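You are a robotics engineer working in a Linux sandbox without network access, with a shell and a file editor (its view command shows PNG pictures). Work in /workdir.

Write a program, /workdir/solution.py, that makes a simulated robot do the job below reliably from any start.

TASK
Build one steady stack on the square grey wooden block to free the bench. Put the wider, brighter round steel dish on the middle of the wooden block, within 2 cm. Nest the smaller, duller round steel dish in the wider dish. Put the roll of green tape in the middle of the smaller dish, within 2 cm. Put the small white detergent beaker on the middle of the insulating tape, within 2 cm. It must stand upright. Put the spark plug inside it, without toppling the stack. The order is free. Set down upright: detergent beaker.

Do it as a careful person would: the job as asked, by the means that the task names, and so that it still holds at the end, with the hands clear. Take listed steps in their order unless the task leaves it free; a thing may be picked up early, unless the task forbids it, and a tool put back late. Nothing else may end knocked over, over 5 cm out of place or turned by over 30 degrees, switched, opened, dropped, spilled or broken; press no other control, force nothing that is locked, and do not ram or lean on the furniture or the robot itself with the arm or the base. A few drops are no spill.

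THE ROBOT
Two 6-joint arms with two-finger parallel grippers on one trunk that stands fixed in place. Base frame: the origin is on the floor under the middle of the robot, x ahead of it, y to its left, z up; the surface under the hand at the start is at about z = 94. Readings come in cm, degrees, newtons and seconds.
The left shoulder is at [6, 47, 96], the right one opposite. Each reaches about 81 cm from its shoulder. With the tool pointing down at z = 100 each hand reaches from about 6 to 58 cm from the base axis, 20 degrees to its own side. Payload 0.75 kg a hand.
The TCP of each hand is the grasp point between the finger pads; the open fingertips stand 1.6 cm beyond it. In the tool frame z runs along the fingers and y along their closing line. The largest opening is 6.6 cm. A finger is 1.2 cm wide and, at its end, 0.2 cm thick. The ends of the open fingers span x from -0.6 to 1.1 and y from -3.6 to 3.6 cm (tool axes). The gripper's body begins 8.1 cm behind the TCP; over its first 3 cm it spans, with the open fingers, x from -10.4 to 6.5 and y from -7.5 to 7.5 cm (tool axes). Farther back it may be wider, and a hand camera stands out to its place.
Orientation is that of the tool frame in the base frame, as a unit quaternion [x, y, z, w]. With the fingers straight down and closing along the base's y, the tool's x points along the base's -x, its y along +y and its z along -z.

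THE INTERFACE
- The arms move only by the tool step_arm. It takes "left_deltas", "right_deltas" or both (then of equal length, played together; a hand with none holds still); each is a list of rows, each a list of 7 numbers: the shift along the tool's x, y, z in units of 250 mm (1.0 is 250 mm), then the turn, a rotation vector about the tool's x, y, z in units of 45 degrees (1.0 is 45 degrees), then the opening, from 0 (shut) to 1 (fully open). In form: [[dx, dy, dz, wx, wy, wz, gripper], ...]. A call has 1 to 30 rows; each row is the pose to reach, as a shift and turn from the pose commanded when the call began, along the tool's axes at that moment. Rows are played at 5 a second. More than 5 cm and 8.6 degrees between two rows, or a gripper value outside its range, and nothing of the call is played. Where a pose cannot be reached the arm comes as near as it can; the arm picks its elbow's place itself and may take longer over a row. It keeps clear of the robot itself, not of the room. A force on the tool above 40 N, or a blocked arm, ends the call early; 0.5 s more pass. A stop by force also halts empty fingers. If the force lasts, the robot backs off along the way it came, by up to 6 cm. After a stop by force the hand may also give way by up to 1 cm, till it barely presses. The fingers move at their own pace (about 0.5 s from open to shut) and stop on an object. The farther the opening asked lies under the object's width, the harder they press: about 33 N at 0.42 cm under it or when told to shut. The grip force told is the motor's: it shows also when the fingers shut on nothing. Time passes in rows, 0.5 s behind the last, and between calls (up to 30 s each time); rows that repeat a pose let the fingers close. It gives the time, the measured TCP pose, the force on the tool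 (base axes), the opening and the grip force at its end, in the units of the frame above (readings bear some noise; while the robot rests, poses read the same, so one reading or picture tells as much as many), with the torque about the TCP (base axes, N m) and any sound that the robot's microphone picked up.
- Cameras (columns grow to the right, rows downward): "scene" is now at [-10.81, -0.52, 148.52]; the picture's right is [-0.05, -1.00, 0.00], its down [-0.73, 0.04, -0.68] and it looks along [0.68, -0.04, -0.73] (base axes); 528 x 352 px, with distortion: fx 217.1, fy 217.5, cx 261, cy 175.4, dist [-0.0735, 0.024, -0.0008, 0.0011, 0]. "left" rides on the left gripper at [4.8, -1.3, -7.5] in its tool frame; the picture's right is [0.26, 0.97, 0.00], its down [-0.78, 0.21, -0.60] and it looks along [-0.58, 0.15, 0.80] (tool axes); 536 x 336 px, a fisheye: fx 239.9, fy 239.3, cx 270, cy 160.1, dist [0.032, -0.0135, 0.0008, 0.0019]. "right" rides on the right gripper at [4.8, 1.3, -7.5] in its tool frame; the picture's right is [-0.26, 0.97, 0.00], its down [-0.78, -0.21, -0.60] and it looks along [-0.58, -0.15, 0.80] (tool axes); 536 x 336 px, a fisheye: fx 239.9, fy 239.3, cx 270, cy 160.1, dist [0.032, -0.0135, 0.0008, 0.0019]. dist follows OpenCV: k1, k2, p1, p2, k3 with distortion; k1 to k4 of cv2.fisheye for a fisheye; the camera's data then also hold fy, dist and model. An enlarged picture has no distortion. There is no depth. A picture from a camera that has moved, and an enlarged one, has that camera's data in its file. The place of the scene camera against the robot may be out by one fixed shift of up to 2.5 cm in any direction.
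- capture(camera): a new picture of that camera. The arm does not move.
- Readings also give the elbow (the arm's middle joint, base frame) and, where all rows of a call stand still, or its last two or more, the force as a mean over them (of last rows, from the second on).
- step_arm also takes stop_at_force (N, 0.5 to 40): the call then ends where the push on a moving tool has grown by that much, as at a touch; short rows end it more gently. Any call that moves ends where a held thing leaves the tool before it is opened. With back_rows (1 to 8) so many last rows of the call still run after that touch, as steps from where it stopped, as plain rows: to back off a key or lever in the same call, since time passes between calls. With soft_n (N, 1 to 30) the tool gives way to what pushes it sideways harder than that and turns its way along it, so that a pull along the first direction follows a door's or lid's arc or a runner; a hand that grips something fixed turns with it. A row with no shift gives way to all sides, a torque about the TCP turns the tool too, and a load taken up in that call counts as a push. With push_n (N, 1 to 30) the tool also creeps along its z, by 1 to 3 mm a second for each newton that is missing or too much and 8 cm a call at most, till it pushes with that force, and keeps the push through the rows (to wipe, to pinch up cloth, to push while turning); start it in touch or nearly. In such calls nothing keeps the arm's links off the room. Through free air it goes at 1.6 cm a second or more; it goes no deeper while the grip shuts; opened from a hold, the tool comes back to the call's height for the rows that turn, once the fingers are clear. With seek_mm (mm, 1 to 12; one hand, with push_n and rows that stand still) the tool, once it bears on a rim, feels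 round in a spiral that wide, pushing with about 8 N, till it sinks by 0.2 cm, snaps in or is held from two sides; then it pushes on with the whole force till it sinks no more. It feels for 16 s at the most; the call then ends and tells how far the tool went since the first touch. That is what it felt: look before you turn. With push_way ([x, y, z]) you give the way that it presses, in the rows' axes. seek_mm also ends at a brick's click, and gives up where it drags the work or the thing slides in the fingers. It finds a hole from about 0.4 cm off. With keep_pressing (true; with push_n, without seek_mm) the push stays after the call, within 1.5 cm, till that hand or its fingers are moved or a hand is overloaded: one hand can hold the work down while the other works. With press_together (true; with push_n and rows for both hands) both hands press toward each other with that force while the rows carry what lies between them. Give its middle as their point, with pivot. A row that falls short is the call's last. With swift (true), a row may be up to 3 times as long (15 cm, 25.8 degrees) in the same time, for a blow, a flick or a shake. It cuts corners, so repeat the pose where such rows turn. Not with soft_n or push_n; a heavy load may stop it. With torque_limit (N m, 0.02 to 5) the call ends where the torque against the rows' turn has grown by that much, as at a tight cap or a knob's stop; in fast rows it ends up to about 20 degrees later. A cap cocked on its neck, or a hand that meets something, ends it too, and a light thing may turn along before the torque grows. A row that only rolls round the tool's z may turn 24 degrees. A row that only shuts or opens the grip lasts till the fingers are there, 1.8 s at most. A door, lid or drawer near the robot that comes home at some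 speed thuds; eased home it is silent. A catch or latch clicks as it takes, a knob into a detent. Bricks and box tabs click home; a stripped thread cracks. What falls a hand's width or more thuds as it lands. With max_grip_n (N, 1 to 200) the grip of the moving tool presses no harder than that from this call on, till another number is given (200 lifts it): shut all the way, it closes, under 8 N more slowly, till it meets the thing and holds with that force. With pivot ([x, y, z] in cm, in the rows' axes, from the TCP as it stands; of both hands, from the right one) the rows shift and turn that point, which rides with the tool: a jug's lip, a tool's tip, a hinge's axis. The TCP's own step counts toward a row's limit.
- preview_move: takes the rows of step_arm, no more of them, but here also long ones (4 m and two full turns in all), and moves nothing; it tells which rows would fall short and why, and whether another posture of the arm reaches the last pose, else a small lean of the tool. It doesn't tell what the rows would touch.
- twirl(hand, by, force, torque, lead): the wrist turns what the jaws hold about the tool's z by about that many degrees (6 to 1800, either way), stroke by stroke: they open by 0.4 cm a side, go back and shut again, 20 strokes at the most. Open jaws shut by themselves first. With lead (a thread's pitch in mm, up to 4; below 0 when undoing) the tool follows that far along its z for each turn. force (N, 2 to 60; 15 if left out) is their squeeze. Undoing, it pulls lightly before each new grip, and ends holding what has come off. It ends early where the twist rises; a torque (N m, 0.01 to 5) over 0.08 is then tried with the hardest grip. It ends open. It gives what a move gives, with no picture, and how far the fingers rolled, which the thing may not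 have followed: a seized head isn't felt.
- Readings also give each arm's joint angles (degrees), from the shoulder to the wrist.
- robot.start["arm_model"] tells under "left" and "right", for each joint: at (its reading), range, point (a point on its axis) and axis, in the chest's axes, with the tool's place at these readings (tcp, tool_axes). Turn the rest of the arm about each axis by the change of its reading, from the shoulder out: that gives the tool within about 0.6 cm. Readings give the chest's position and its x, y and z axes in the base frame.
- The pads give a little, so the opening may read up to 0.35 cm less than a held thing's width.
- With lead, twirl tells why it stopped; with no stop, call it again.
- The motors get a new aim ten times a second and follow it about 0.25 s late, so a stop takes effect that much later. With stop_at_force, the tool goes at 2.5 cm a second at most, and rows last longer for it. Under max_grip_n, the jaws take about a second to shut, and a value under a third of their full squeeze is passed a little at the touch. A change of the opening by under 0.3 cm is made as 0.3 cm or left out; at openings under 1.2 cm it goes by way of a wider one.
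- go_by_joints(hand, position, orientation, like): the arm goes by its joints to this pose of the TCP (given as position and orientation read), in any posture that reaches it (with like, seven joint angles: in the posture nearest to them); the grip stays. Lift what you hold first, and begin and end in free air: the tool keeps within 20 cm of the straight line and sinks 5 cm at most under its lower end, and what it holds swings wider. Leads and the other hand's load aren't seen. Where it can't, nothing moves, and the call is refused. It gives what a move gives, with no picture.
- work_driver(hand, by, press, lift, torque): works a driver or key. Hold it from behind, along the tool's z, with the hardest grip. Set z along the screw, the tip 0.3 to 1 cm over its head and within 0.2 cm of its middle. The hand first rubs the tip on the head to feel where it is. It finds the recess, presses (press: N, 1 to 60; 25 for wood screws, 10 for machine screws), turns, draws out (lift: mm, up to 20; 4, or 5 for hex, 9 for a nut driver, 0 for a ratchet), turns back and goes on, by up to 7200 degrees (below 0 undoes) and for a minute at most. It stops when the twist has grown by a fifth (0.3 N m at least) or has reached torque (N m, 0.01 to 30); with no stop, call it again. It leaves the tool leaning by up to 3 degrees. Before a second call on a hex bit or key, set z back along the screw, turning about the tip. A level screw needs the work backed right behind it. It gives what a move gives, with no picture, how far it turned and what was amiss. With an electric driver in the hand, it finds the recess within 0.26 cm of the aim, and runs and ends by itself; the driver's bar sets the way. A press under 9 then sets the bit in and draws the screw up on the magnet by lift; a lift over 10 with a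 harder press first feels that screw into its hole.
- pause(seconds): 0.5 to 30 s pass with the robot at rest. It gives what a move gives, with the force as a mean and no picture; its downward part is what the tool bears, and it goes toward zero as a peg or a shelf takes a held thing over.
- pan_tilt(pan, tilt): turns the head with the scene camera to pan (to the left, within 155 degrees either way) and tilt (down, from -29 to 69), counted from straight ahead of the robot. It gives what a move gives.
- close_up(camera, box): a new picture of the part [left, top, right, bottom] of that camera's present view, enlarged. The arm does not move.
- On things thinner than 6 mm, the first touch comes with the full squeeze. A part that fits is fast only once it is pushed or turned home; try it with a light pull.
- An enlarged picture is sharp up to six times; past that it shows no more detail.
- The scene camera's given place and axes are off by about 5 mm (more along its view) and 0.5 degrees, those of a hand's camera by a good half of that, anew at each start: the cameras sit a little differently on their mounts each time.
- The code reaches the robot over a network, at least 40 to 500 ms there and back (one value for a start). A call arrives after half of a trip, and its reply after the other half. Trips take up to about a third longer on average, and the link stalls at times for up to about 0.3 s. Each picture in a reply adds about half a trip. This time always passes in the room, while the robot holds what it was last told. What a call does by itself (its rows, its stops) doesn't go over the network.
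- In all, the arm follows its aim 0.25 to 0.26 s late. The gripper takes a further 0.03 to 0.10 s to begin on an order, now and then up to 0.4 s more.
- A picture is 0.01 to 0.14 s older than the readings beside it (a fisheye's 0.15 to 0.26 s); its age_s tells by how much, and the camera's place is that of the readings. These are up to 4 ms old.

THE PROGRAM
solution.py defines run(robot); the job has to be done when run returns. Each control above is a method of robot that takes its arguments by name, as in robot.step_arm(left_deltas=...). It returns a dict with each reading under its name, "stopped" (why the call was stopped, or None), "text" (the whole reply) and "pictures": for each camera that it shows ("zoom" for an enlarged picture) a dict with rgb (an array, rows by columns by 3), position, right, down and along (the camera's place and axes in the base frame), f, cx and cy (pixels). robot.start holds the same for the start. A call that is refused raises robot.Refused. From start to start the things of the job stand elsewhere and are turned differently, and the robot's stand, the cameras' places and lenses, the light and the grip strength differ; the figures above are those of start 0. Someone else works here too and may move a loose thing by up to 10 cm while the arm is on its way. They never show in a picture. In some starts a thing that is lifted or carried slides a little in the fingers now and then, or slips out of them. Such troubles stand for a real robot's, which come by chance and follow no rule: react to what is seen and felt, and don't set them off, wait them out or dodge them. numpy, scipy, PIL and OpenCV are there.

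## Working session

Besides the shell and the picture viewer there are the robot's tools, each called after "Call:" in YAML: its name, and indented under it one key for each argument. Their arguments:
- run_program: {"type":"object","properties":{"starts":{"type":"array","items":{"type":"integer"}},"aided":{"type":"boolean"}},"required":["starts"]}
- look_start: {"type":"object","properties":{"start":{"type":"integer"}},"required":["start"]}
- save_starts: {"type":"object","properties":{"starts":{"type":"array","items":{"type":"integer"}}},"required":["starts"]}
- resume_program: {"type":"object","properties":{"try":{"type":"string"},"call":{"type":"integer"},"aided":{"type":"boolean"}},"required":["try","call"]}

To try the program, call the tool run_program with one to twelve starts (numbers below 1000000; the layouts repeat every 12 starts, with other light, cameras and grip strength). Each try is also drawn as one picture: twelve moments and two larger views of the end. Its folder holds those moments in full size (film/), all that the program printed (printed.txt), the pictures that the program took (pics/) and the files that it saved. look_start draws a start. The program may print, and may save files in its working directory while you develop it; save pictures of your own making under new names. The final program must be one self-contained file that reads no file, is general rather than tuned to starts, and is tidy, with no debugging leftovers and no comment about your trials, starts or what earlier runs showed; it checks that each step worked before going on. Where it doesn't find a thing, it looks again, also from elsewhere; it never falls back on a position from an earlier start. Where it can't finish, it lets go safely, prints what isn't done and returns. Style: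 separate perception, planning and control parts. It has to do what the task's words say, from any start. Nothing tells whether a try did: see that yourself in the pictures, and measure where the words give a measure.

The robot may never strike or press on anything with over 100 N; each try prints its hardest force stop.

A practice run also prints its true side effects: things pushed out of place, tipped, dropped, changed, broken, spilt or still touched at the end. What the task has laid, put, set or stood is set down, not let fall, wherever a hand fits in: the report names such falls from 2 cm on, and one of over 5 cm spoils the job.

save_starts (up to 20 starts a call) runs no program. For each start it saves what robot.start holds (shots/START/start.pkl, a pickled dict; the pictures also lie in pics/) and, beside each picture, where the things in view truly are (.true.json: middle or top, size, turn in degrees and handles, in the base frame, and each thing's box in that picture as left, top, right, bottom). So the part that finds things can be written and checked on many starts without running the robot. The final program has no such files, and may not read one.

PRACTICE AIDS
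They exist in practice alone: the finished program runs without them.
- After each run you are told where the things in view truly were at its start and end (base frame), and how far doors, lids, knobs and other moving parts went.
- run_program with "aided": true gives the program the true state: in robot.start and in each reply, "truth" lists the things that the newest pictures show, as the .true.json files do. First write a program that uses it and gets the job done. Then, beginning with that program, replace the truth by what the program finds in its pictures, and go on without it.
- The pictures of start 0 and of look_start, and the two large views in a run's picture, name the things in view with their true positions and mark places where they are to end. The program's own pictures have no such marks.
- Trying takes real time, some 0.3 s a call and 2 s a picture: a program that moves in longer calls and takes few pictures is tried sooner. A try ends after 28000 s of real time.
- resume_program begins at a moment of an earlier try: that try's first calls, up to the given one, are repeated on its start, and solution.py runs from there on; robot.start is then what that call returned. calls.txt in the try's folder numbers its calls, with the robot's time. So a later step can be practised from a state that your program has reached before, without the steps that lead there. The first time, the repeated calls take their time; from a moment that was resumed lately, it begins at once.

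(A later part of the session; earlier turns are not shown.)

```bash
cd /workdir && cat src/c_perception.py
```

```text
# ============================================================================
# Perception
# ============================================================================

class View:
    """A picture without distortion, its camera and its edges."""

    def __init__(self, picture):
        left, _, right = np.linalg.svd(np.stack([picture[k] for k in ("right", "down", "along")], 1))
        self.pose = shift(picture["position"])
        self.pose[:3, :3] = left @ right
        self.focal = float(picture["f"])
        self.centre = np.array([picture["cx"], picture["cy"]], float)
        self.colour = cv2.GaussianBlur(picture["rgb"].astype(np.float32), (0, 0), 0.7)
        self.tone = np.sqrt(self.colour)
        self.lightness = np.log(self.colour.min(2) + 8)
        self.clear = cv2.erode(picture.get("valid", np.ones(self.colour.shape[:2], np.uint8)),
                               np.ones((7, 7), np.uint8), borderValue=0)
        self._fields = {}

    @property
    def eye(self):
        return origin(self.pose)

    @cached_property
    def clutter(self):
        """How unlike the dull, dark bench each pixel is, from 0 to 1."""
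        tint = np.log(self.colour + 8)
        tint -= np.median(tint[self.clear > 0], axis=0)
        odd = np.maximum((tint.max(2) - 0.3) / 0.2, (np.ptp(tint, axis=2) - 0.15) / 0.15)
        return cv2.GaussianBlur(cv2.dilate(np.clip(odd, 0, 1), np.ones((3, 3))), (0, 0), 1)

    def project(self, points):
        local = (points - self.eye) @ self.pose[:3, :3]
        return self.centre + self.focal * local[..., :2] / np.maximum(local[..., 2:], 1e-2)

    def aim(self):
        """The point of the bench that the camera looks at."""
        return self.eye + z_axis(self.pose) * (BENCH_Z - self.eye[2]) / z_axis(self.pose)[2]

    def pixels_per_cm(self, point):
        return self.focal / max((point - self.eye) @ z_axis(self.pose), 5.0)

    def normals(self, points, tangents):
        """Where outline points fall in the picture, and the way across the outline there."""
        pixels = self.project(points)
        along = unit(self.project(points + 0.02 * tangents) - pixels)
        return pixels, np.stack([along[..., 1], -along[..., 0]], -1)

    @staticmethod
    def sample(image, pixels):
        flat = np.clip(pixels.reshape(-1, 2), -9, 9999).astype(np.float32)
        grid = np.resize(flat, (len(flat) // 1024 + 1, 1024, 2))
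        values = cv2.remap(image, grid, None, cv2.INTER_LINEAR, borderValue=0)
        return values.reshape((-1,) + image.shape[2:])[:len(flat)].reshape(
            pixels.shape[:-1] + image.shape[2:])

    def hide(self, points):
        """Leave out the part of the picture that the hull of these points covers."""
        ahead = points[(points - self.eye) @ z_axis(self.pose) > 0.5]
        if len(ahead) > 2:
            hull = cv2.convexHull(np.clip(self.project(ahead), -2e4, 2e4).astype(np.int32))
            cv2.fillConvexPoly(self.clear, hull, 0)
            self._fields.clear()

    def field(self, blur):
        """Edge strength (0 to 1) and direction, as a vector at twice the edge's angle."""
        if 0 not in self._fields:
            dx, dy = (cv2.Sobel(self.tone, -1, *order) / 8 for order in ((1, 0), (0, 1)))
            doubled = np.dstack([(dx * dx - dy * dy).sum(2), 2 * (dx * dy).sum(2)])
            self._fields[0] = doubled * (self.clear / (norm(doubled) + 0.08))[..., None]
        if blur not in self._fields:
            self._fields[blur] = cv2.GaussianBlur(self._fields[0], (0, 0), blur)
        return self._fields[blur]

    def response(self, pixels, normals, blur):
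        """How much of an edge with the given normal there is at each pixel."""
        value, (x, y) = self.sample(self.field(blur), pixels), np.moveaxis(normals, -1, 0)
        return value[..., 0] * (x * x - y * y) + value[..., 1] * 2 * x * y


def stitch(pictures):
    """One picture from enlarged parts of the same view."""
    focal = max(p["f"] for p in pictures)
    corners = np.array([(np.array(corner) - (p["cx"], p["cy"])) * focal / p["f"]
                        for p in pictures for corner in ((0, 0), p["rgb"].shape[1::-1])])
    centre = -corners.min(0)
    width, height = np.ptp(corners, axis=0).astype(int)
    total, weight = np.zeros((height, width, 3), np.float32), np.zeros((height, width), np.float32)
    for picture in pictures:
        scale = focal / picture["f"]
        warp = np.c_[scale * np.eye(2), centre - scale * np.array([picture["cx"], picture["cy"]])]
        ramps = [np.minimum(np.arange(n), np.arange(n)[::-1]) for n in picture["rgb"].shape[:2]]
        share = cv2.warpAffine(np.outer(*ramps).astype(np.float32), warp, (width, height))
        part = cv2.warpAffine(picture["rgb"].astype(np.float32), warp, (width, height),
                              flags=cv2.INTER_CUBIC, borderMode=cv2.BORDER_REPLICATE)
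        overlap = (share > 0) & (weight > 0)
        if overlap.any():
            part *= (np.median(total[overlap] / weight[overlap, None])
                     / max(np.median(part[overlap]), 1.0))
        total += part * share[..., None]
        weight += share
    rgb = np.clip(total / np.maximum(weight, 1e-6)[..., None], 0, 255)
    return dict(pictures[0], rgb=rgb, valid=(weight > 0).astype(np.uint8),
                f=focal, cx=centre[0], cy=centre[1])


def unhidden(points, eye, thing, others):
    """Which points of a thing neither it nor the other things hide from the eye."""
    steps = np.arange(0.2, 18.0, 0.15)
    rays = points[:, None] + steps[:, None] * unit(eye - points)[:, None]
    before_eye = steps < norm(eye - points)[:, None]
    seen = ~((thing.distance(rays) < -0.04) & before_eye).any(1)
    for other in others:
        if other is not thing and other.pose is not None and (
                norm(origin(other.pose) - origin(thing.pose)) < 30):
            margin = np.minimum(0.15, steps / 4 - 0.15)
            seen &= ~((other.distance(rays) < margin) & before_eye).any(1)
    return seen


def seen_outline(eye, thing, others=()):
    """Points and tangents of a thing's outline that can be seen from the eye."""
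    points, tangents = thing.shape.outline(transform(inverse(thing.pose), eye[None])[0])
    points, tangents = transform(thing.pose, points), rotate(thing.pose, tangents)
    seen = unhidden(points, eye, thing, others)
    return points[seen], tangents[seen]


def pictured_outline(view, thing, others=()):
    points, tangents = seen_outline(view.eye, thing, others)
    shown = view.sample(view.clear, view.project(points)) > 0
    return points[shown], tangents[shown]


def nearest_edges(view, points, tangents, reach):
    """For each outline point the likeliest edge within reach (pixels): place, normal, weight."""
    pixels, normals = view.normals(points, tangents)
    offsets = np.arange(-reach - 1, reach + 1.01, 0.5)
    line = pixels[:, None] + offsets[:, None] * normals[:, None]
    sideways = normals[:, None, ::-1] * (1, -1)
    tones = sum(view.sample(view.tone, line + k * sideways) for k in (-1.5, 0, 1.5)) / 3
    slope, offsets, line = norm(tones[:, 2:] - tones[:, :-2]), offsets[1:-1], line[:, 1:-1]
    quality = np.maximum(view.response(line, normals[:, None], 0), 0)
    quality[:, 1:-1] *= (slope[:, 1:-1] >= slope[:, 2:]) & (slope[:, 1:-1] > slope[:, :-2])
    quality[:, [0, -1]] = 0
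    merit = quality * slope ** 0.25 * np.exp(-0.5 * (offsets / (0.7 * reach)) ** 2)
    rows, best = np.arange(len(points)), np.clip(merit.argmax(1), 1, len(offsets) - 2)
    before, peak, after = (slope[rows, best + k] for k in (-1, 0, 1))
    fine = np.clip(0.5 * (before - after) / np.minimum(before - 2 * peak + after, -1e-6), -1, 1)
    return pixels + (offsets[best] + 0.5 * fine)[:, None] * normals, normals, quality[rows, best]


def support(view, thing, others=()):
    """How much of the thing's outline lies on edges (0 to 1), and how much of it is in view."""
    points, tangents = pictured_outline(view, thing, others)
    if len(points) < 8:
        return 0.0, 0.0
    pixels, normals = view.normals(points, tangents)
    slack = max(1.0, 0.06 * view.pixels_per_cm(origin(thing.pose)))
    found, _, quality = nearest_edges(view, points, tangents, round(slack) + 1)
    hit = quality * np.clip(2 - norm(found - pixels) / slack, 0, 1)
    return hit.mean(), len(points) / len(seen_outline(view.eye, thing)[0])


def search(view, points, tangents, pivot, spread):
    """The rigid motion, drawn from a given spread, that best lays an outline on edges."""
    if len(points) < 8:
        return np.eye(4)
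    keep = np.linspace(0, len(points) - 1, min(len(points), 110)).astype(int)
    points, tangents, spread = points[keep], tangents[keep], np.asarray(spread, float)
    random = np.random.default_rng(0)
    draws = np.vstack([np.zeros(6), random.normal(size=(2400, 6))])
    travel = norm(view.project(transform(twist(draws[:60] * spread, pivot), points))
                  - view.project(points))
    step, blur = 1.0, np.clip(np.median(travel) / 4, 2, 10)
    for _ in range(5):
        motions = twist(draws * spread, pivot)
        pixels, normals = view.normals(transform(motions, points), rotate(motions, tangents))
        merit = np.maximum(view.response(pixels, normals, round(blur)), 0).mean(1)
        merit *= np.exp(-0.02 * (draws ** 2).sum(1))
        best = draws[np.argsort(-merit)[:30]]
        step, blur = 0.45 * step, max(1.0, 0.6 * blur)
        draws = np.vstack([best, np.repeat(best, 20, 0) + step * random.normal(size=(600, 6))])
    return twist(best[0] * spread, pivot)


@dataclass
class Prior:
    """Where something is believed to be, and by how much that may be off about a pivot."""
    pose: np.ndarray
    spread: np.ndarray
    pivot: np.ndarray = None

    def __post_init__(self):
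        self.spread = np.asarray(self.spread, float)
        self.pivot = origin(self.pose) if self.pivot is None else self.pivot

    def departure(self, pose):
        motion = pose @ inverse(self.pose)
        return np.r_[transform(motion, self.pivot[None])[0] - self.pivot, rotation_vector(motion)]


def adjust(view, priors, others=(), camera=None, reaches=(5, 3, 2, 2)):
    """Fit the poses of things ({thing: Prior}), and the camera's if it has a prior, to the edges."""
    bodies = list(priors.items()) + [(view, camera or Prior(view.pose, np.full(6, 1e-4)))]
    stiffness = np.concatenate([prior.spread for _, prior in bodies]) ** -2.0
    for reach in reaches:
        matches = []
        for thing in priors:
            points, tangents = pictured_outline(view, thing, others)
            matches.append((transform(inverse(thing.pose), points),
                            *nearest_edges(view, points, tangents, reach)))
        for _ in range(3):
            departures = [prior.departure(body.pose) for body, prior in bodies]
            pivots = [prior.pivot + d[:3] for (_, prior), d in zip(bodies, departures)]
            normal, gradient = np.diag(stiffness), stiffness * np.concatenate(departures)
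            for k, (thing, (local, found, normals, quality)) in enumerate(zip(priors, matches)):
                points = transform(thing.pose, local)
                pixels = view.project(points)
                error = ((pixels - found) * normals).sum(1)
                pull = np.stack([((view.project(points + 1e-3 * axis) - pixels) * normals).sum(1)
                                 for axis in (X, Y, Z)], 1) * 1e3
                jacobian = np.zeros((len(points), len(stiffness)))
                for block, sign in ((k, 1), (len(priors), -1)):
                    moment = np.radians(np.cross(points - pivots[block], pull))
                    jacobian[:, 6 * block:6 * block + 6] = sign * np.c_[pull, moment]
                noise = 1.0 + 0.08 * view.pixels_per_cm(origin(thing.pose))
                weight = quality / (1 + (error / (0.35 * reach)) ** 2) / noise ** 2
                normal += jacobian.T @ (jacobian * weight[:, None])
                gradient += jacobian.T @ (weight * error)
            steps = -np.linalg.solve(normal, gradient).reshape(-1, 6)
            for (body, _), step, pivot in zip(bodies, steps, pivots):
                body.pose = twist(step, pivot) @ body.pose


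def settle(view, thing, spread, others=()):
    """Move a thing's pose, within a spread, on to its outline in the picture."""
    prior = Prior(thing.pose, spread)
    thing.pose = search(view, *seen_outline(view.eye, thing, others), prior.pivot, spread) @ thing.pose
    adjust(view, {thing: prior}, others)


def likeness(view, thing, poses):
    return thing.paleness(view, poses) if thing.paleness else np.ones(poses.shape[:-2])


def roundness(view, thing):
    """Less than 1 where a thing is seen so nearly edge-on that straight lines could pass for it."""
    if thing.shape.radius < thing.shape.height:
        return 1.0
    return min(1.0, abs(unit(view.eye - thing.place) @ z_axis(thing.pose)) / 0.5)


def candidates(view, thing, rests, level, allowed, count):
    """The poses on a level surface at which the edges look most like the thing."""
    foot = np.r_[view.eye[:2], level]
    cell = 0.4 if thing.shape.radius < 2 else 0.7
    ranges = np.arange(cell, 100, cell)
    ways = np.arange(-180, 180, np.degrees(cell / max(1.4 * (view.eye[2] - level), 25)))
    places = shift(foot) @ turn(Z, ways)[None] @ shift(ranges[:, None] * X)[:, None]
    usable = allowed(origin(places)) & (view.sample(view.clear, view.project(origin(places))) > 0)
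    blur = max(1, round(0.45 * cell * view.focal / (1.5 * (view.eye[2] - level))))
    found = []
    for rest, period in rests:
        attitudes = turn(Z, np.arange(0, max(period, 1), 7.5 if period < 180 else 12)) @ rest
        scores = np.zeros((len(attitudes),) + usable.shape)
        for band in np.array_split(np.arange(len(ranges)), 10):
            rows, columns = np.nonzero(usable[band])
            if not len(rows):
                continue
            eye = np.array([-ranges[band].mean(), 0, view.eye[2] - level])
            for k, attitude in enumerate(attitudes):
                poses = places[band[rows], columns] @ attitude
                score = likeness(view, thing, poses)
                likely = score > 0.2
                outline = seen_outline(eye, replace(thing, pose=attitude))
                points, tangents = (part[np.linspace(0, len(part) - 1, 48).astype(int)] for part in outline)
                frames = poses[likely] @ inverse(attitude)
                edges = view.response(*view.normals(transform(frames, points), rotate(frames, tangents)), blur)
                scores[k, band[rows][likely], columns[likely]] = score[likely] * edges.mean(1)
        best = scores.max(0)
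        for row, column in np.argwhere((best == maximum_filter(best, 5)) & (best > 0)):
            pose = places[row, column] @ attitudes[scores[:, row, column].argmax()]
            found.append((best[row, column], pose))
    return [pose for _, pose in sorted(found, key=lambda item: -item[0])[:count]]


def finger_offset(view, tool):
    """How far the open fingers appear from their place, in the tool frame, or None if not seen."""
    fingers = Thing("fingers", Gripper, pose=tool)
    settle(view, fingers, (0.3, 0.3, 0.35, 0.1, 0.1, 0.1))
    return origin(inverse(tool) @ fingers.pose) if support(view, fingers)[0] > 0.6 else None


class Scene:
    """What is believed about the things, and how pictures change that."""

    def __init__(self):
        self.things = make_things()
        self.held = None
        self.phantoms = []
        self.area = np.zeros((0, 3))

    def standing(self, but=None):
        """The things with a known pose that are not in a hand."""
        return [t for t in self.things if t.pose is not None and t not in (self.held, but)]

    def missing(self):
        return [t for t in self.things if t.pose is None]

    def pile(self, thing):
        """A thing with those that lie over or under it."""
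        return [other for other in self.standing()
                if norm((other.place - thing.place)[:2]) < max(thing.shape.radius, other.shape.radius)]

    def widen_area(self):
        """The work area is the part of the bench between the places where the things have stood."""
        points = np.vstack([self.area] + [t.skin() for t in self.standing() if t.confirmed])
        self.area = points[ConvexHull(points[:, :2]).vertices] * (1, 1, 0) + BENCH_Z * Z

    def margin(self, points):
        """How far inside the work area each point lies, seen from above."""
        inward = np.cross(Z, unit(np.roll(self.area, -1, 0) - self.area))
        return (points @ inward.T - (self.area * inward).sum(1)).min(-1)

    def refute(self, thing):
        """Note that a thing is not where it was believed to be, and is not to be sought there from afar."""
        self.phantoms.append((thing, thing.place))
        thing.lose()

    def shows(self, view, thing):
        score, share = support(view, thing, self.standing())
        return score >= thing.proof and share >= 0.12 and (
            thing.confirmed or not thing.on_bench() or likeness(view, thing, thing.pose) > 0.15)

    def denies(self, view, thing):
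        """Whether the picture has a near, open view of a thing's place and nothing like it is there."""
        score, share = support(view, thing, self.standing())
        return score < 0.33 and share > 0.5 and norm(thing.place - view.eye) < 42

    def in_view(self, view):
        others = self.standing()
        return [t for t in others if support(view, t, others)[1] >= 0.12]

    def register(self, view, pivot, spread):
        """Correct the camera's pose by the things in its picture, and theirs; tell which were seen."""
        others, expected = self.standing(), self.in_view(view)
        if not expected:
            return []
        camera, priors = Prior(view.pose, spread, pivot), {t: Prior(t.pose, t.doubt) for t in expected}
        points, tangents = map(np.vstack, zip(*(pictured_outline(view, t, others) for t in expected)))
        view.pose = inverse(search(view, points, tangents, pivot, spread)) @ view.pose
        adjust(view, priors, others, camera, (8, 5, 3))
        for thing in expected:
            if not self.shows(view, thing):
                thing.pose = priors[thing].pose
                settle(view, thing, 3 * priors[thing].spread, others)
                if self.shows(view, thing) and support(view, thing, others)[1] > 0.3:
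                    priors[thing].spread *= 3
                else:
                    thing.pose = priors.pop(thing).pose
        adjust(view, priors, others, camera, (3, 2))
        return list(priors)

    def track(self, view, thing, spread):
        """Follow a thing that may have shifted within a spread; tell whether it was seen."""
        trial = replace(thing)
        settle(view, trial, spread, self.standing(but=thing))
        score, share = support(view, trial, self.standing(but=thing))
        if score >= thing.proof and share >= 0.15:
            thing.pose = trial.pose
        return thing.pose is trial.pose

    def _best_match(self, view, thing, rests, spread, level, centre, reach):
        """The score and the pose of what looks most like a thing on one level surface."""
        others = self.standing(but=thing)
        room = 0.5 * min(thing.shape.radius, 3)

        def allowed(places):
            free = norm((places - centre)[..., :2]) < reach
            for other in others:
                if other.place[2] < level + 1.5:
                    free &= other.distance(places + (room + 0.3) * Z) > room
            for phantom, place in self.phantoms:
                if phantom is thing and norm(place - view.eye) > 42:
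                    free &= norm((places - place)[..., :2]) > 3
            return free

        best = 0.0, None
        for pose in candidates(view, thing, rests, level, allowed, 16 if thing.paleness else 5):
            trial = replace(thing, pose=pose)
            settle(view, trial, spread, others)
            score, share = support(view, trial, others)
            score *= likeness(view, thing, trial.pose) ** 0.25 * min(1, share / 0.55) * roundness(view, trial)
            if score > best[0] and gap(trial.skin(), others) > -0.8:
                best = score, trial.pose
        return best

    def find(self, view, thing, centre, reach, anyhow=False):
        """Search the bench around a point for a thing; tell whether it was found.

        With anyhow it may also lie on the things that come before it, askew, or on its side.
        """
        surfaces, attitudes = [(BENCH_Z, centre, reach)], [(thing.rests[:1], STANDING)]
        if anyhow:
            surfaces += [(base.place[2] + base.shape.seat, base.place, base.shape.radius)
                         for base in self.things[:self.things.index(thing)] if base.pose is not None]
            attitudes.append((thing.rests[1:], ASKEW))
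        for rests, doubt in attitudes:
            matches = [self._best_match(view, thing, rests, 1.5 * np.array(doubt), *s) for s in surfaces]
            score, pose = max(matches, key=lambda match: match[0])
            if score > thing.proof - (0.05 if thing.paleness else 0):
                thing.pose, thing.doubt = pose, doubt
                thing.confirmed = doubt is STANDING and not thing.paleness and score > 0.7
                return True
        return False

    def find_inside(self, view, thing, cup):
        """Search a cup for a rod that leans in it; tell whether it was found."""
        others, best = self.standing(but=thing), (0.0, None)
        for way, lean, end in product(range(0, 360, 30), (16, 28), (0, 180)):
            pose = (shift(cup.place + (cup.shape.seat + 0.1) * Z) @ turn(Z, way) @ shift((1.9 - lean / 9) * X)
                    @ turn(Y, lean) @ shift(thing.shape.height * Z) @ turn(Y, end))
            trial = replace(thing, pose=pose)
            adjust(view, {trial: Prior(pose, (0.3, 0.3, 0.15, 4, 4, 4))}, others, reaches=(9, 5, 3))
            score, share = support(view, trial, others)
            best = max(best, (score * min(1, share / 0.5), trial.pose), key=lambda match: match[0])
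        if best[0] > 0.33:
            thing.pose, thing.doubt, thing.confirmed = best[1], ASKEW, True
        return best[0] > 0.33
```

```bash
cd /workdir && cat src/d_planning.py
```

```text
# ============================================================================
# Planning
# ============================================================================

class Kinematics:
    """One arm in closed form, with the error between its read and its true tool pose.

    The joints are: azimuth, upper arm from the vertical, elbow bend, forearm roll,
    wrist pitch and tool roll. The error is a shift and a turn that swing with the azimuth.
    """

    LOW = np.array([-120.0, -60.0, 18.0, -150.0, 18.0, -170.0])
    HIGH = np.array([120.0, 79.0, 160.0, 150.0, 123.0, 170.0])
    EASE = np.array([20.0, 10.0, 22.0, 80.0, 10.0, 40.0])

    def __init__(self, start, hand):
        model = start["arm_model"][hand]
        shoulder, elbow, wrist = np.array(model["point"])[[1, 3, 5]]
        self.shoulder = shoulder + start["chest position"]
        self.lengths = norm(np.diff([shoulder, elbow, wrist, model["tcp"]], axis=0))
        self.error = np.zeros((2, 3))

    def frames(self, joints):
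        """The poses of the elbow, the wrist and the tool as the motors read them."""
        q = np.moveaxis(np.asarray(joints, float), -1, 0)
        upper, fore, tool = (shift(length * Z) for length in self.lengths)
        elbow = shift(self.shoulder) @ turn(Z, q[0]) @ turn(Y, q[1]) @ upper
        wrist = elbow @ turn(Y, q[2]) @ fore
        return elbow, wrist, wrist @ turn(Z, q[3]) @ turn(Y, q[4]) @ turn(Z, q[5]) @ tool

    def solve(self, read):
        """The joints at which the motors read a tool pose; out of reach, the elbow is straight."""
        upper, fore, tool = self.lengths
        wrist = origin(read) - tool * z_axis(read) - self.shoulder
        bend = np.arccos(np.clip((norm(wrist) ** 2 - upper ** 2 - fore ** 2) / (2 * upper * fore), -1, 1))
        lift = angle_between(wrist, Z) - np.degrees(np.arctan2(fore * np.sin(bend), upper + fore * np.cos(bend)))
        azimuth, bend = bearing(wrist), np.degrees(bend)
        rest = turn(Y, -lift - bend) @ turn(Z, -azimuth) @ read
        return np.stack([azimuth, lift, bend, bearing(z_axis(rest)), angle_between(z_axis(rest), Z),
                         bearing(rest[..., 2, :2] * (-1, 1))], -1)

    def _heading(self, pose):
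        return turn(Z, bearing(origin(pose) - self.shoulder))

    def corrected(self, pose, sign=1):
        error = sign * rotate(self._heading(pose), self.error)
        return shift(error[..., 0, :]) @ spin(error[..., 1, :], origin(pose)) @ pose

    def learn(self, read, true):
        error = np.array([origin(true) - origin(read), rotation_vector(true @ inverse(read))])
        self.error = rotate(inverse(self._heading(read)), error)

    def forward(self, joints):
        return self.corrected(self.frames(joints)[2])

    def inverse(self, true):
        return self.solve(self.corrected(true, -1))

    def eased(self, tool):
        """A tool pose in free air, leant outward about the TCP if the elbow would be nearly straight."""
        for _ in range(2):
            wrist = origin(tool) - self.lengths[2] * z_axis(tool) - self.shoulder
            excess = np.maximum(norm(wrist) - 0.96 * self.lengths[:2].sum(), 0)
            axis = np.cross(z_axis(tool), unit(wrist))
            lean = np.minimum(np.degrees(excess / self.lengths[2] / (norm(axis) + 0.01)), 12)
            tool = turn(unit(axis), lean, origin(tool)) @ tool
        return tool

    def strain(self, joints, slack=0.0):
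        """A cost that grows near the joints' limits and is infinite beyond them."""
        margin = np.minimum(joints - self.LOW, self.HIGH - joints) + slack
        cost = (np.clip(1 - margin / self.EASE, 0, 1) ** 2).sum(-1)
        return np.where(margin.min(-1) < 0, np.inf, cost)

    def links(self, joints):
        """Points along the middle of the upper arm and of the forearm."""
        elbow, wrist = (origin(frame)[..., None, :] for frame in self.frames(joints)[:2])
        share = np.linspace(0, 1, 7)[:, None]
        return np.concatenate([self.shoulder + share * (elbow - self.shoulder),
                               elbow + share * (wrist - elbow)], -2)


@dataclass
class Grasp:
    """A way to hold a thing: the tool's pose in the thing's frame and how the fingers work."""
    pose: np.ndarray
    opening: float
    width: float
    release: float
    force: float
    cost: float

    def fits(self, width):
        """Whether the opening of the shut fingers says that they hold the thing."""
        return max(self.width - 0.9, 0.12) < width < self.width + 1.3


def pinch(point, lean, tilt, roll, beyond):
    """The tool pose that closes along y on a point, with the tips ending beyond it.

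    The tool points down, leans about x and tilts about its closing line.
    """
    return (shift(point) @ turn(X, -lean) @ turn(Y, 180 + tilt) @ turn(Z, roll)
            @ shift(beyond * Z - Gripper.TIP))


def wall_grasps(radius, height, lean, depth, tilts, width, release):
    """One finger inside a ring's wall and one outside."""
    return [Grasp(pinch((0, radius, height), lean, tilt, roll, depth / 2 / np.cos(np.radians(tilt))),
                  width + 2.0, width, release, 40.0, (tilt / 40) ** 2)
            for tilt, roll in product(tilts, (0, 180))]


def beaker_grasps():
    """Across the beaker, a little under its rim; the hand's camera sees most from the lower side."""
    return [Grasp(pinch((0, 0, 5.6), 0, tilt, roll, 0.7), Gripper.OPEN, 5.5, Gripper.OPEN, 12.0,
                  ((tilt - 28) / 30) ** 2 + cost)
            for tilt, (roll, cost) in product((10, 20, 30, 40, 50, 60, 70), ((0, 0.6), (180, 0.0)))]


def plug_grasps():
    """Across the plug's insulator, with the tool slanting toward the thread or away from it."""
    return [Grasp(pinch((0, 0, height), 0, 90 - slant, roll, 0.5), 3.2, 1.2, 1.8, 40.0, cost)
            for (height, slant, cost), roll in product(
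                ((1.9, 44, 0.2), (1.9, 36, 0.0), (1.9, 28, 0.1), (1.9, 20, 0.3),
                 (1.3, 10, 0.0), (1.3, 0, 0.0), (1.5, -15, 0.2), (1.7, -30, 0.6)), (0, 180))]


GRASPS = {
    WIDE_DISH_SHAPE: wall_grasps(7.0, 3.25, 16, 1.9, range(-40, 41, 10), 0.2, 2.0),
    SMALL_DISH_SHAPE: wall_grasps(6.1, 2.75, 11, 1.5, range(-40, 41, 10), 0.2, 0.9),
    TAPE_SHAPE: wall_grasps(2.35, 1.2, 0, 1.3, range(-50, 51, 10), 1.3, 2.4),
    BEAKER_SHAPE: beaker_grasps(),
    PLUG_SHAPE: plug_grasps(),
}
HOVER = 6.0
TURNS = turn(Z, np.arange(0, 360, 10))


def shortfall(room, wanted, least):
    """A cost for having less room than wanted; infinite under the least."""
    return np.where(room < least, np.inf, np.clip((wanted - room) / (wanted - least), 0, 1) ** 2)


def backed_off(tool, distance):
    return tool @ shift(-distance * Z)


def raised(tool, height):
    return shift(height * Z) @ tool


@dataclass
class OnTop:
    """The goal of standing upright on the middle of another thing."""
    base: Thing

    def seat(self):
        return self.base.place + self.base.shape.seat * Z

    def options(self, thing, grasp):
        """The poses that meet the goal, and their costs."""
        return shift(self.seat()) @ TURNS, 0.0

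    @staticmethod
    def release(grasp):
        return grasp.release

    def met_by(self, thing, within):
        off = thing.place - self.seat()
        return norm(off[:2]) < within and abs(off[2]) < 0.7 and angle_between(z_axis(thing.pose), Z) < 7


class Inside(OnTop):
    """The goal of a rod that leans inside a cup, let go as low as the fingers fit."""

    LEANS, OFFSETS, DROPS = np.array(list(product(
        np.arange(6, 31, 4), np.arange(-1.5, 0.6, 0.25), np.arange(0.3, 2.5, 0.3)))).T

    def options(self, thing, grasp):
        poses = (shift(self.seat() + np.outer(self.OFFSETS, X) + np.outer(self.DROPS, Z)) @ turn(Y, self.LEANS)
                 @ shift(thing.shape.height * Z) @ turn(Z, -bearing(z_axis(grasp.pose))))
        fingers = transform(poses @ grasp.pose, np.vstack(Gripper.fingers(grasp.release)))
        rod = transform(poses, thing.shape.skin[thing.shape.skin[:, 2] > -2.5])
        costs = (3 * shortfall(gap(fingers, [self.base]), 0.6, 0.15)
                 + 3 * shortfall(gap(rod, [self.base]), 0.8, 0.3) + 0.7 * self.DROPS ** 2 - self.LEANS / 30)
        about_cup = shift(self.seat()) @ TURNS @ shift(-self.seat())
        return about_cup @ poses[costs.argmin()], costs.min()

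    def met_by(self, thing, within):
        off = thing.place - self.seat()
        return norm(off[:2]) < self.base.shape.radius - 0.8 and 0 < off[2] < self.base.shape.height - 2


@dataclass
class Aside:
    """The goal of resting in one of some poses on the free bench."""
    poses: np.ndarray
    costs: np.ndarray
    base = None

    @staticmethod
    def seat():
        return BENCH_Z * Z

    @staticmethod
    def release(grasp):
        return grasp.opening

    def options(self, thing, grasp):
        return (self.poses[:, None] @ TURNS).reshape(-1, 4, 4), np.repeat(self.costs, len(TURNS))


@dataclass
class Move:
    """A pick and place; unseen counts the latest pictures that failed to show the thing in the hand."""
    cost: float
    thing: Thing = None
    goal: object = None
    arm: object = None
    grasp: Grasp = None
    unseen: int = 0


class Planner:
    """Chooses moves, grasps, places and routes that are within reach and clear of the things."""

    BODY = np.vstack(Gripper.BODY)
    BYSTANDERS_Z = BENCH_Z + 7.5
    DETOUR = 3.0

    def __init__(self, scene, arms, ignored=()):
        self.scene, self.arms, self.ignored = scene, arms, ignored

    def rate(self, kinematics, tools, thing, opening, slack=0.0):
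        """The cost of taking or leaving a thing at each of the tool poses; slack widens the limits."""
        costs = np.full(tools.shape[:-2], np.inf)
        usable = z_axis(tools)[..., 2] < -0.3
        if usable.any():
            tools = tools[usable]
            stations = np.stack([tools, kinematics.eased(backed_off(tools, HOVER)), backed_off(tools, 2),
                                 raised(tools, 2), kinematics.eased(raised(tools, HOVER))])
            joints = kinematics.inverse(stations)
            costs[usable] = kinematics.strain(joints, 10 * slack).max(0)
            within = np.isfinite(costs[usable])
            if within.any():
                links = kinematics.links(joints[0, within])
                costs[np.isfinite(costs)] += self._crowding(stations[:3, within], links, thing, opening, slack)
        return costs

    def _crowding(self, stations, links, thing, opening, slack):
        """The cost of coming near other things, the bench, or whatever stands outside the work area."""
        others = [other for other in self.scene.standing(but=thing) if other not in self.ignored]
        fingers = transform(stations, np.vstack(Gripper.fingers(opening)))
        body = transform(stations[:2], self.BODY)
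        ground = np.where(self.scene.margin(body[0]) > -3, BENCH_Z + 5, self.BYSTANDERS_Z)
        return (3 * shortfall(gap(fingers, others).min(0) + slack, 1.2, -0.35)
                + shortfall(fingers[0, ..., 2].min(-1) - BENCH_Z + slack, 0.5, 0.2)
                + 3 * shortfall(gap(body, others).min(0) + slack, 3.5, 0.8)
                + 3 * shortfall((body[0, ..., 2] - ground).min(-1) + slack, 1.5, -3.0)
                + 3 * shortfall(gap(links, others) + slack, 8.0, 5.0))

    def pick_costs(self, arm, thing, grasp, poses):
        """The cost of each way round a thing for a grasp, at each of its poses."""
        return grasp.cost + self.rate(arm.kinematics, poses[..., None, :, :] @ TURNS @ grasp.pose,
                                      thing, grasp.opening)

    def best_place(self, arm, thing, grasp, goal, slack=0.0):
        """The best pose at the goal for a thing in a grasp, with its cost."""
        poses, extra = goal.options(thing, grasp)
        costs = extra + self.rate(arm.kinematics, poses @ grasp.pose, thing, goal.release(grasp), slack)
        return costs.min(), poses[costs.argmin()]

    def _holds(self, thing):
        return product(sorted(GRASPS[thing.shape], key=lambda grasp: grasp.cost), self.arms)

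    def direct(self, thing, goal):
        """The cheapest single move of a thing to a goal; without a goal, the cheapest pick."""
        best = Move(np.inf)
        for grasp, arm in self._holds(thing):
            costs = self.pick_costs(arm, thing, grasp, thing.pose)
            cost, grasp = costs.min(), replace(grasp, pose=TURNS[costs.argmin()] @ grasp.pose)
            if cost < best.cost and goal is not None:
                cost += self.best_place(arm, thing, grasp, goal)[0]
            if cost < best.cost:
                best = Move(cost, thing, goal, arm, grasp)
        return best

    def aside(self, thing, goal=None):
        """Free places on the bench for a thing, rated by how well it goes on to a goal from there."""
        spots = self.scene.area.mean(0) + np.array(list(product(*[range(-42, 43, 3)] * 2, [0])))
        room = np.minimum(gap(spots[:, None] + Z, self.scene.standing(but=thing)) - 2,
                          self.scene.margin(spots) + 2) - thing.shape.reach
        roomiest = np.argsort(-room)
        chosen = roomiest[:max((room > 0).sum(), 1)][::1 + (room > 0).sum() // 30]
        rest, period = thing.rests[0]
        attitudes = turn(Z, np.arange(0, max(period, 1), 30)) @ rest
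        poses = (shift(spots[chosen])[:, None] @ attitudes).reshape(-1, 4, 4)
        costs = np.repeat(2 * shortfall(room[chosen], 6.0, -1.0), len(attitudes))
        if goal is not None:
            onward = np.full(len(poses), np.inf)
            for grasp, arm in self._holds(thing):
                placing = self.best_place(arm, thing, grasp, goal)[0]
                if placing + grasp.cost < onward.min(initial=np.inf) + 1:
                    onward = np.minimum(onward, placing + self.pick_costs(arm, thing, grasp, poses).min(-1))
            costs += onward
        best = np.argsort(costs)[:16]
        return Aside(poses[best], costs[best] + self.DETOUR)

    def move(self, thing, goal):
        """The next move that takes a thing to its goal, directly or by way of a free place."""
        moves = [self.direct(thing, goal)]
        if moves[0].cost > self.DETOUR + 2:
            moves.append(self.direct(thing, self.aside(thing, goal)))
        return min(moves, key=lambda move: move.cost)

    def _hand(self, opening, load):
        return np.vstack(Gripper.fingers(opening) + [self.BODY] + ([] if load is None else [load]))

    def is_low(self, tool):
        """Whether the fingertips are down among the things."""
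        tip = transform(tool, Gripper.TIP[None])
        return tip[0, 2] < BENCH_Z + 4 or gap(tip, self.scene.standing()) < 4

    def viewpoint(self, kinematics, point, distance, load):
        """Joints at which the hand is clear and its camera looks at a point, as steeply as the arm can."""
        way = point - kinematics.shoulder
        heading = turn(Z, np.clip(bearing(way), -85, 85))
        target = shift(kinematics.shoulder) @ heading @ shift((np.clip(norm(way[:2]), 18, 64), 0, way[2]))
        for further, tilt in product(range(0, 17, 4), range(0, 51, 5)):
            eye = origin(target @ turn(Y, min(12 - tilt, 0)) @ shift((distance + further) * Z))
            tool = shift(eye) @ heading @ turn(Y, 180 - tilt) @ shift(-Gripper.EYE)
            joints, hand = kinematics.inverse(tool), transform(tool, self._hand(Gripper.OPEN, load))
            if joints[2] > 32 and min(gap(hand, self.scene.standing()), hand[:, 2].min() - self.BYSTANDERS_Z) > 2.5:
                break
        return np.clip(joints, kinematics.LOW, kinematics.HIGH)

    def route(self, kinematics, start, end, opening, load=None):
        """Joint corners up, across and down, with the arm raised as little as keeps it clear."""
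        points = self._hand(opening, load)
        share, things = np.linspace(0, 1, 17)[:, None], self.scene.standing()
        best = -np.inf, None
        for lifts in sorted(product((0, 4, 8, 13, 19, 26), repeat=2), key=lambda pair: sum(pair) + max(pair)):
            first, last = (joints - lift * np.eye(6)[1] for joints, lift in zip((start, end), lifts))
            across = first + share * (last - first)
            swept = transform(kinematics.forward(across), points)
            room = min(gap(swept, things).min(), swept[..., 2].min() - self.BYSTANDERS_Z + 1,
                       gap(kinematics.links(across), things).min() - 4)
            if room > best[0]:
                best = room, [start, first, last, end]
            if room >= 2.0:
                break
        return np.array(best[1])
```

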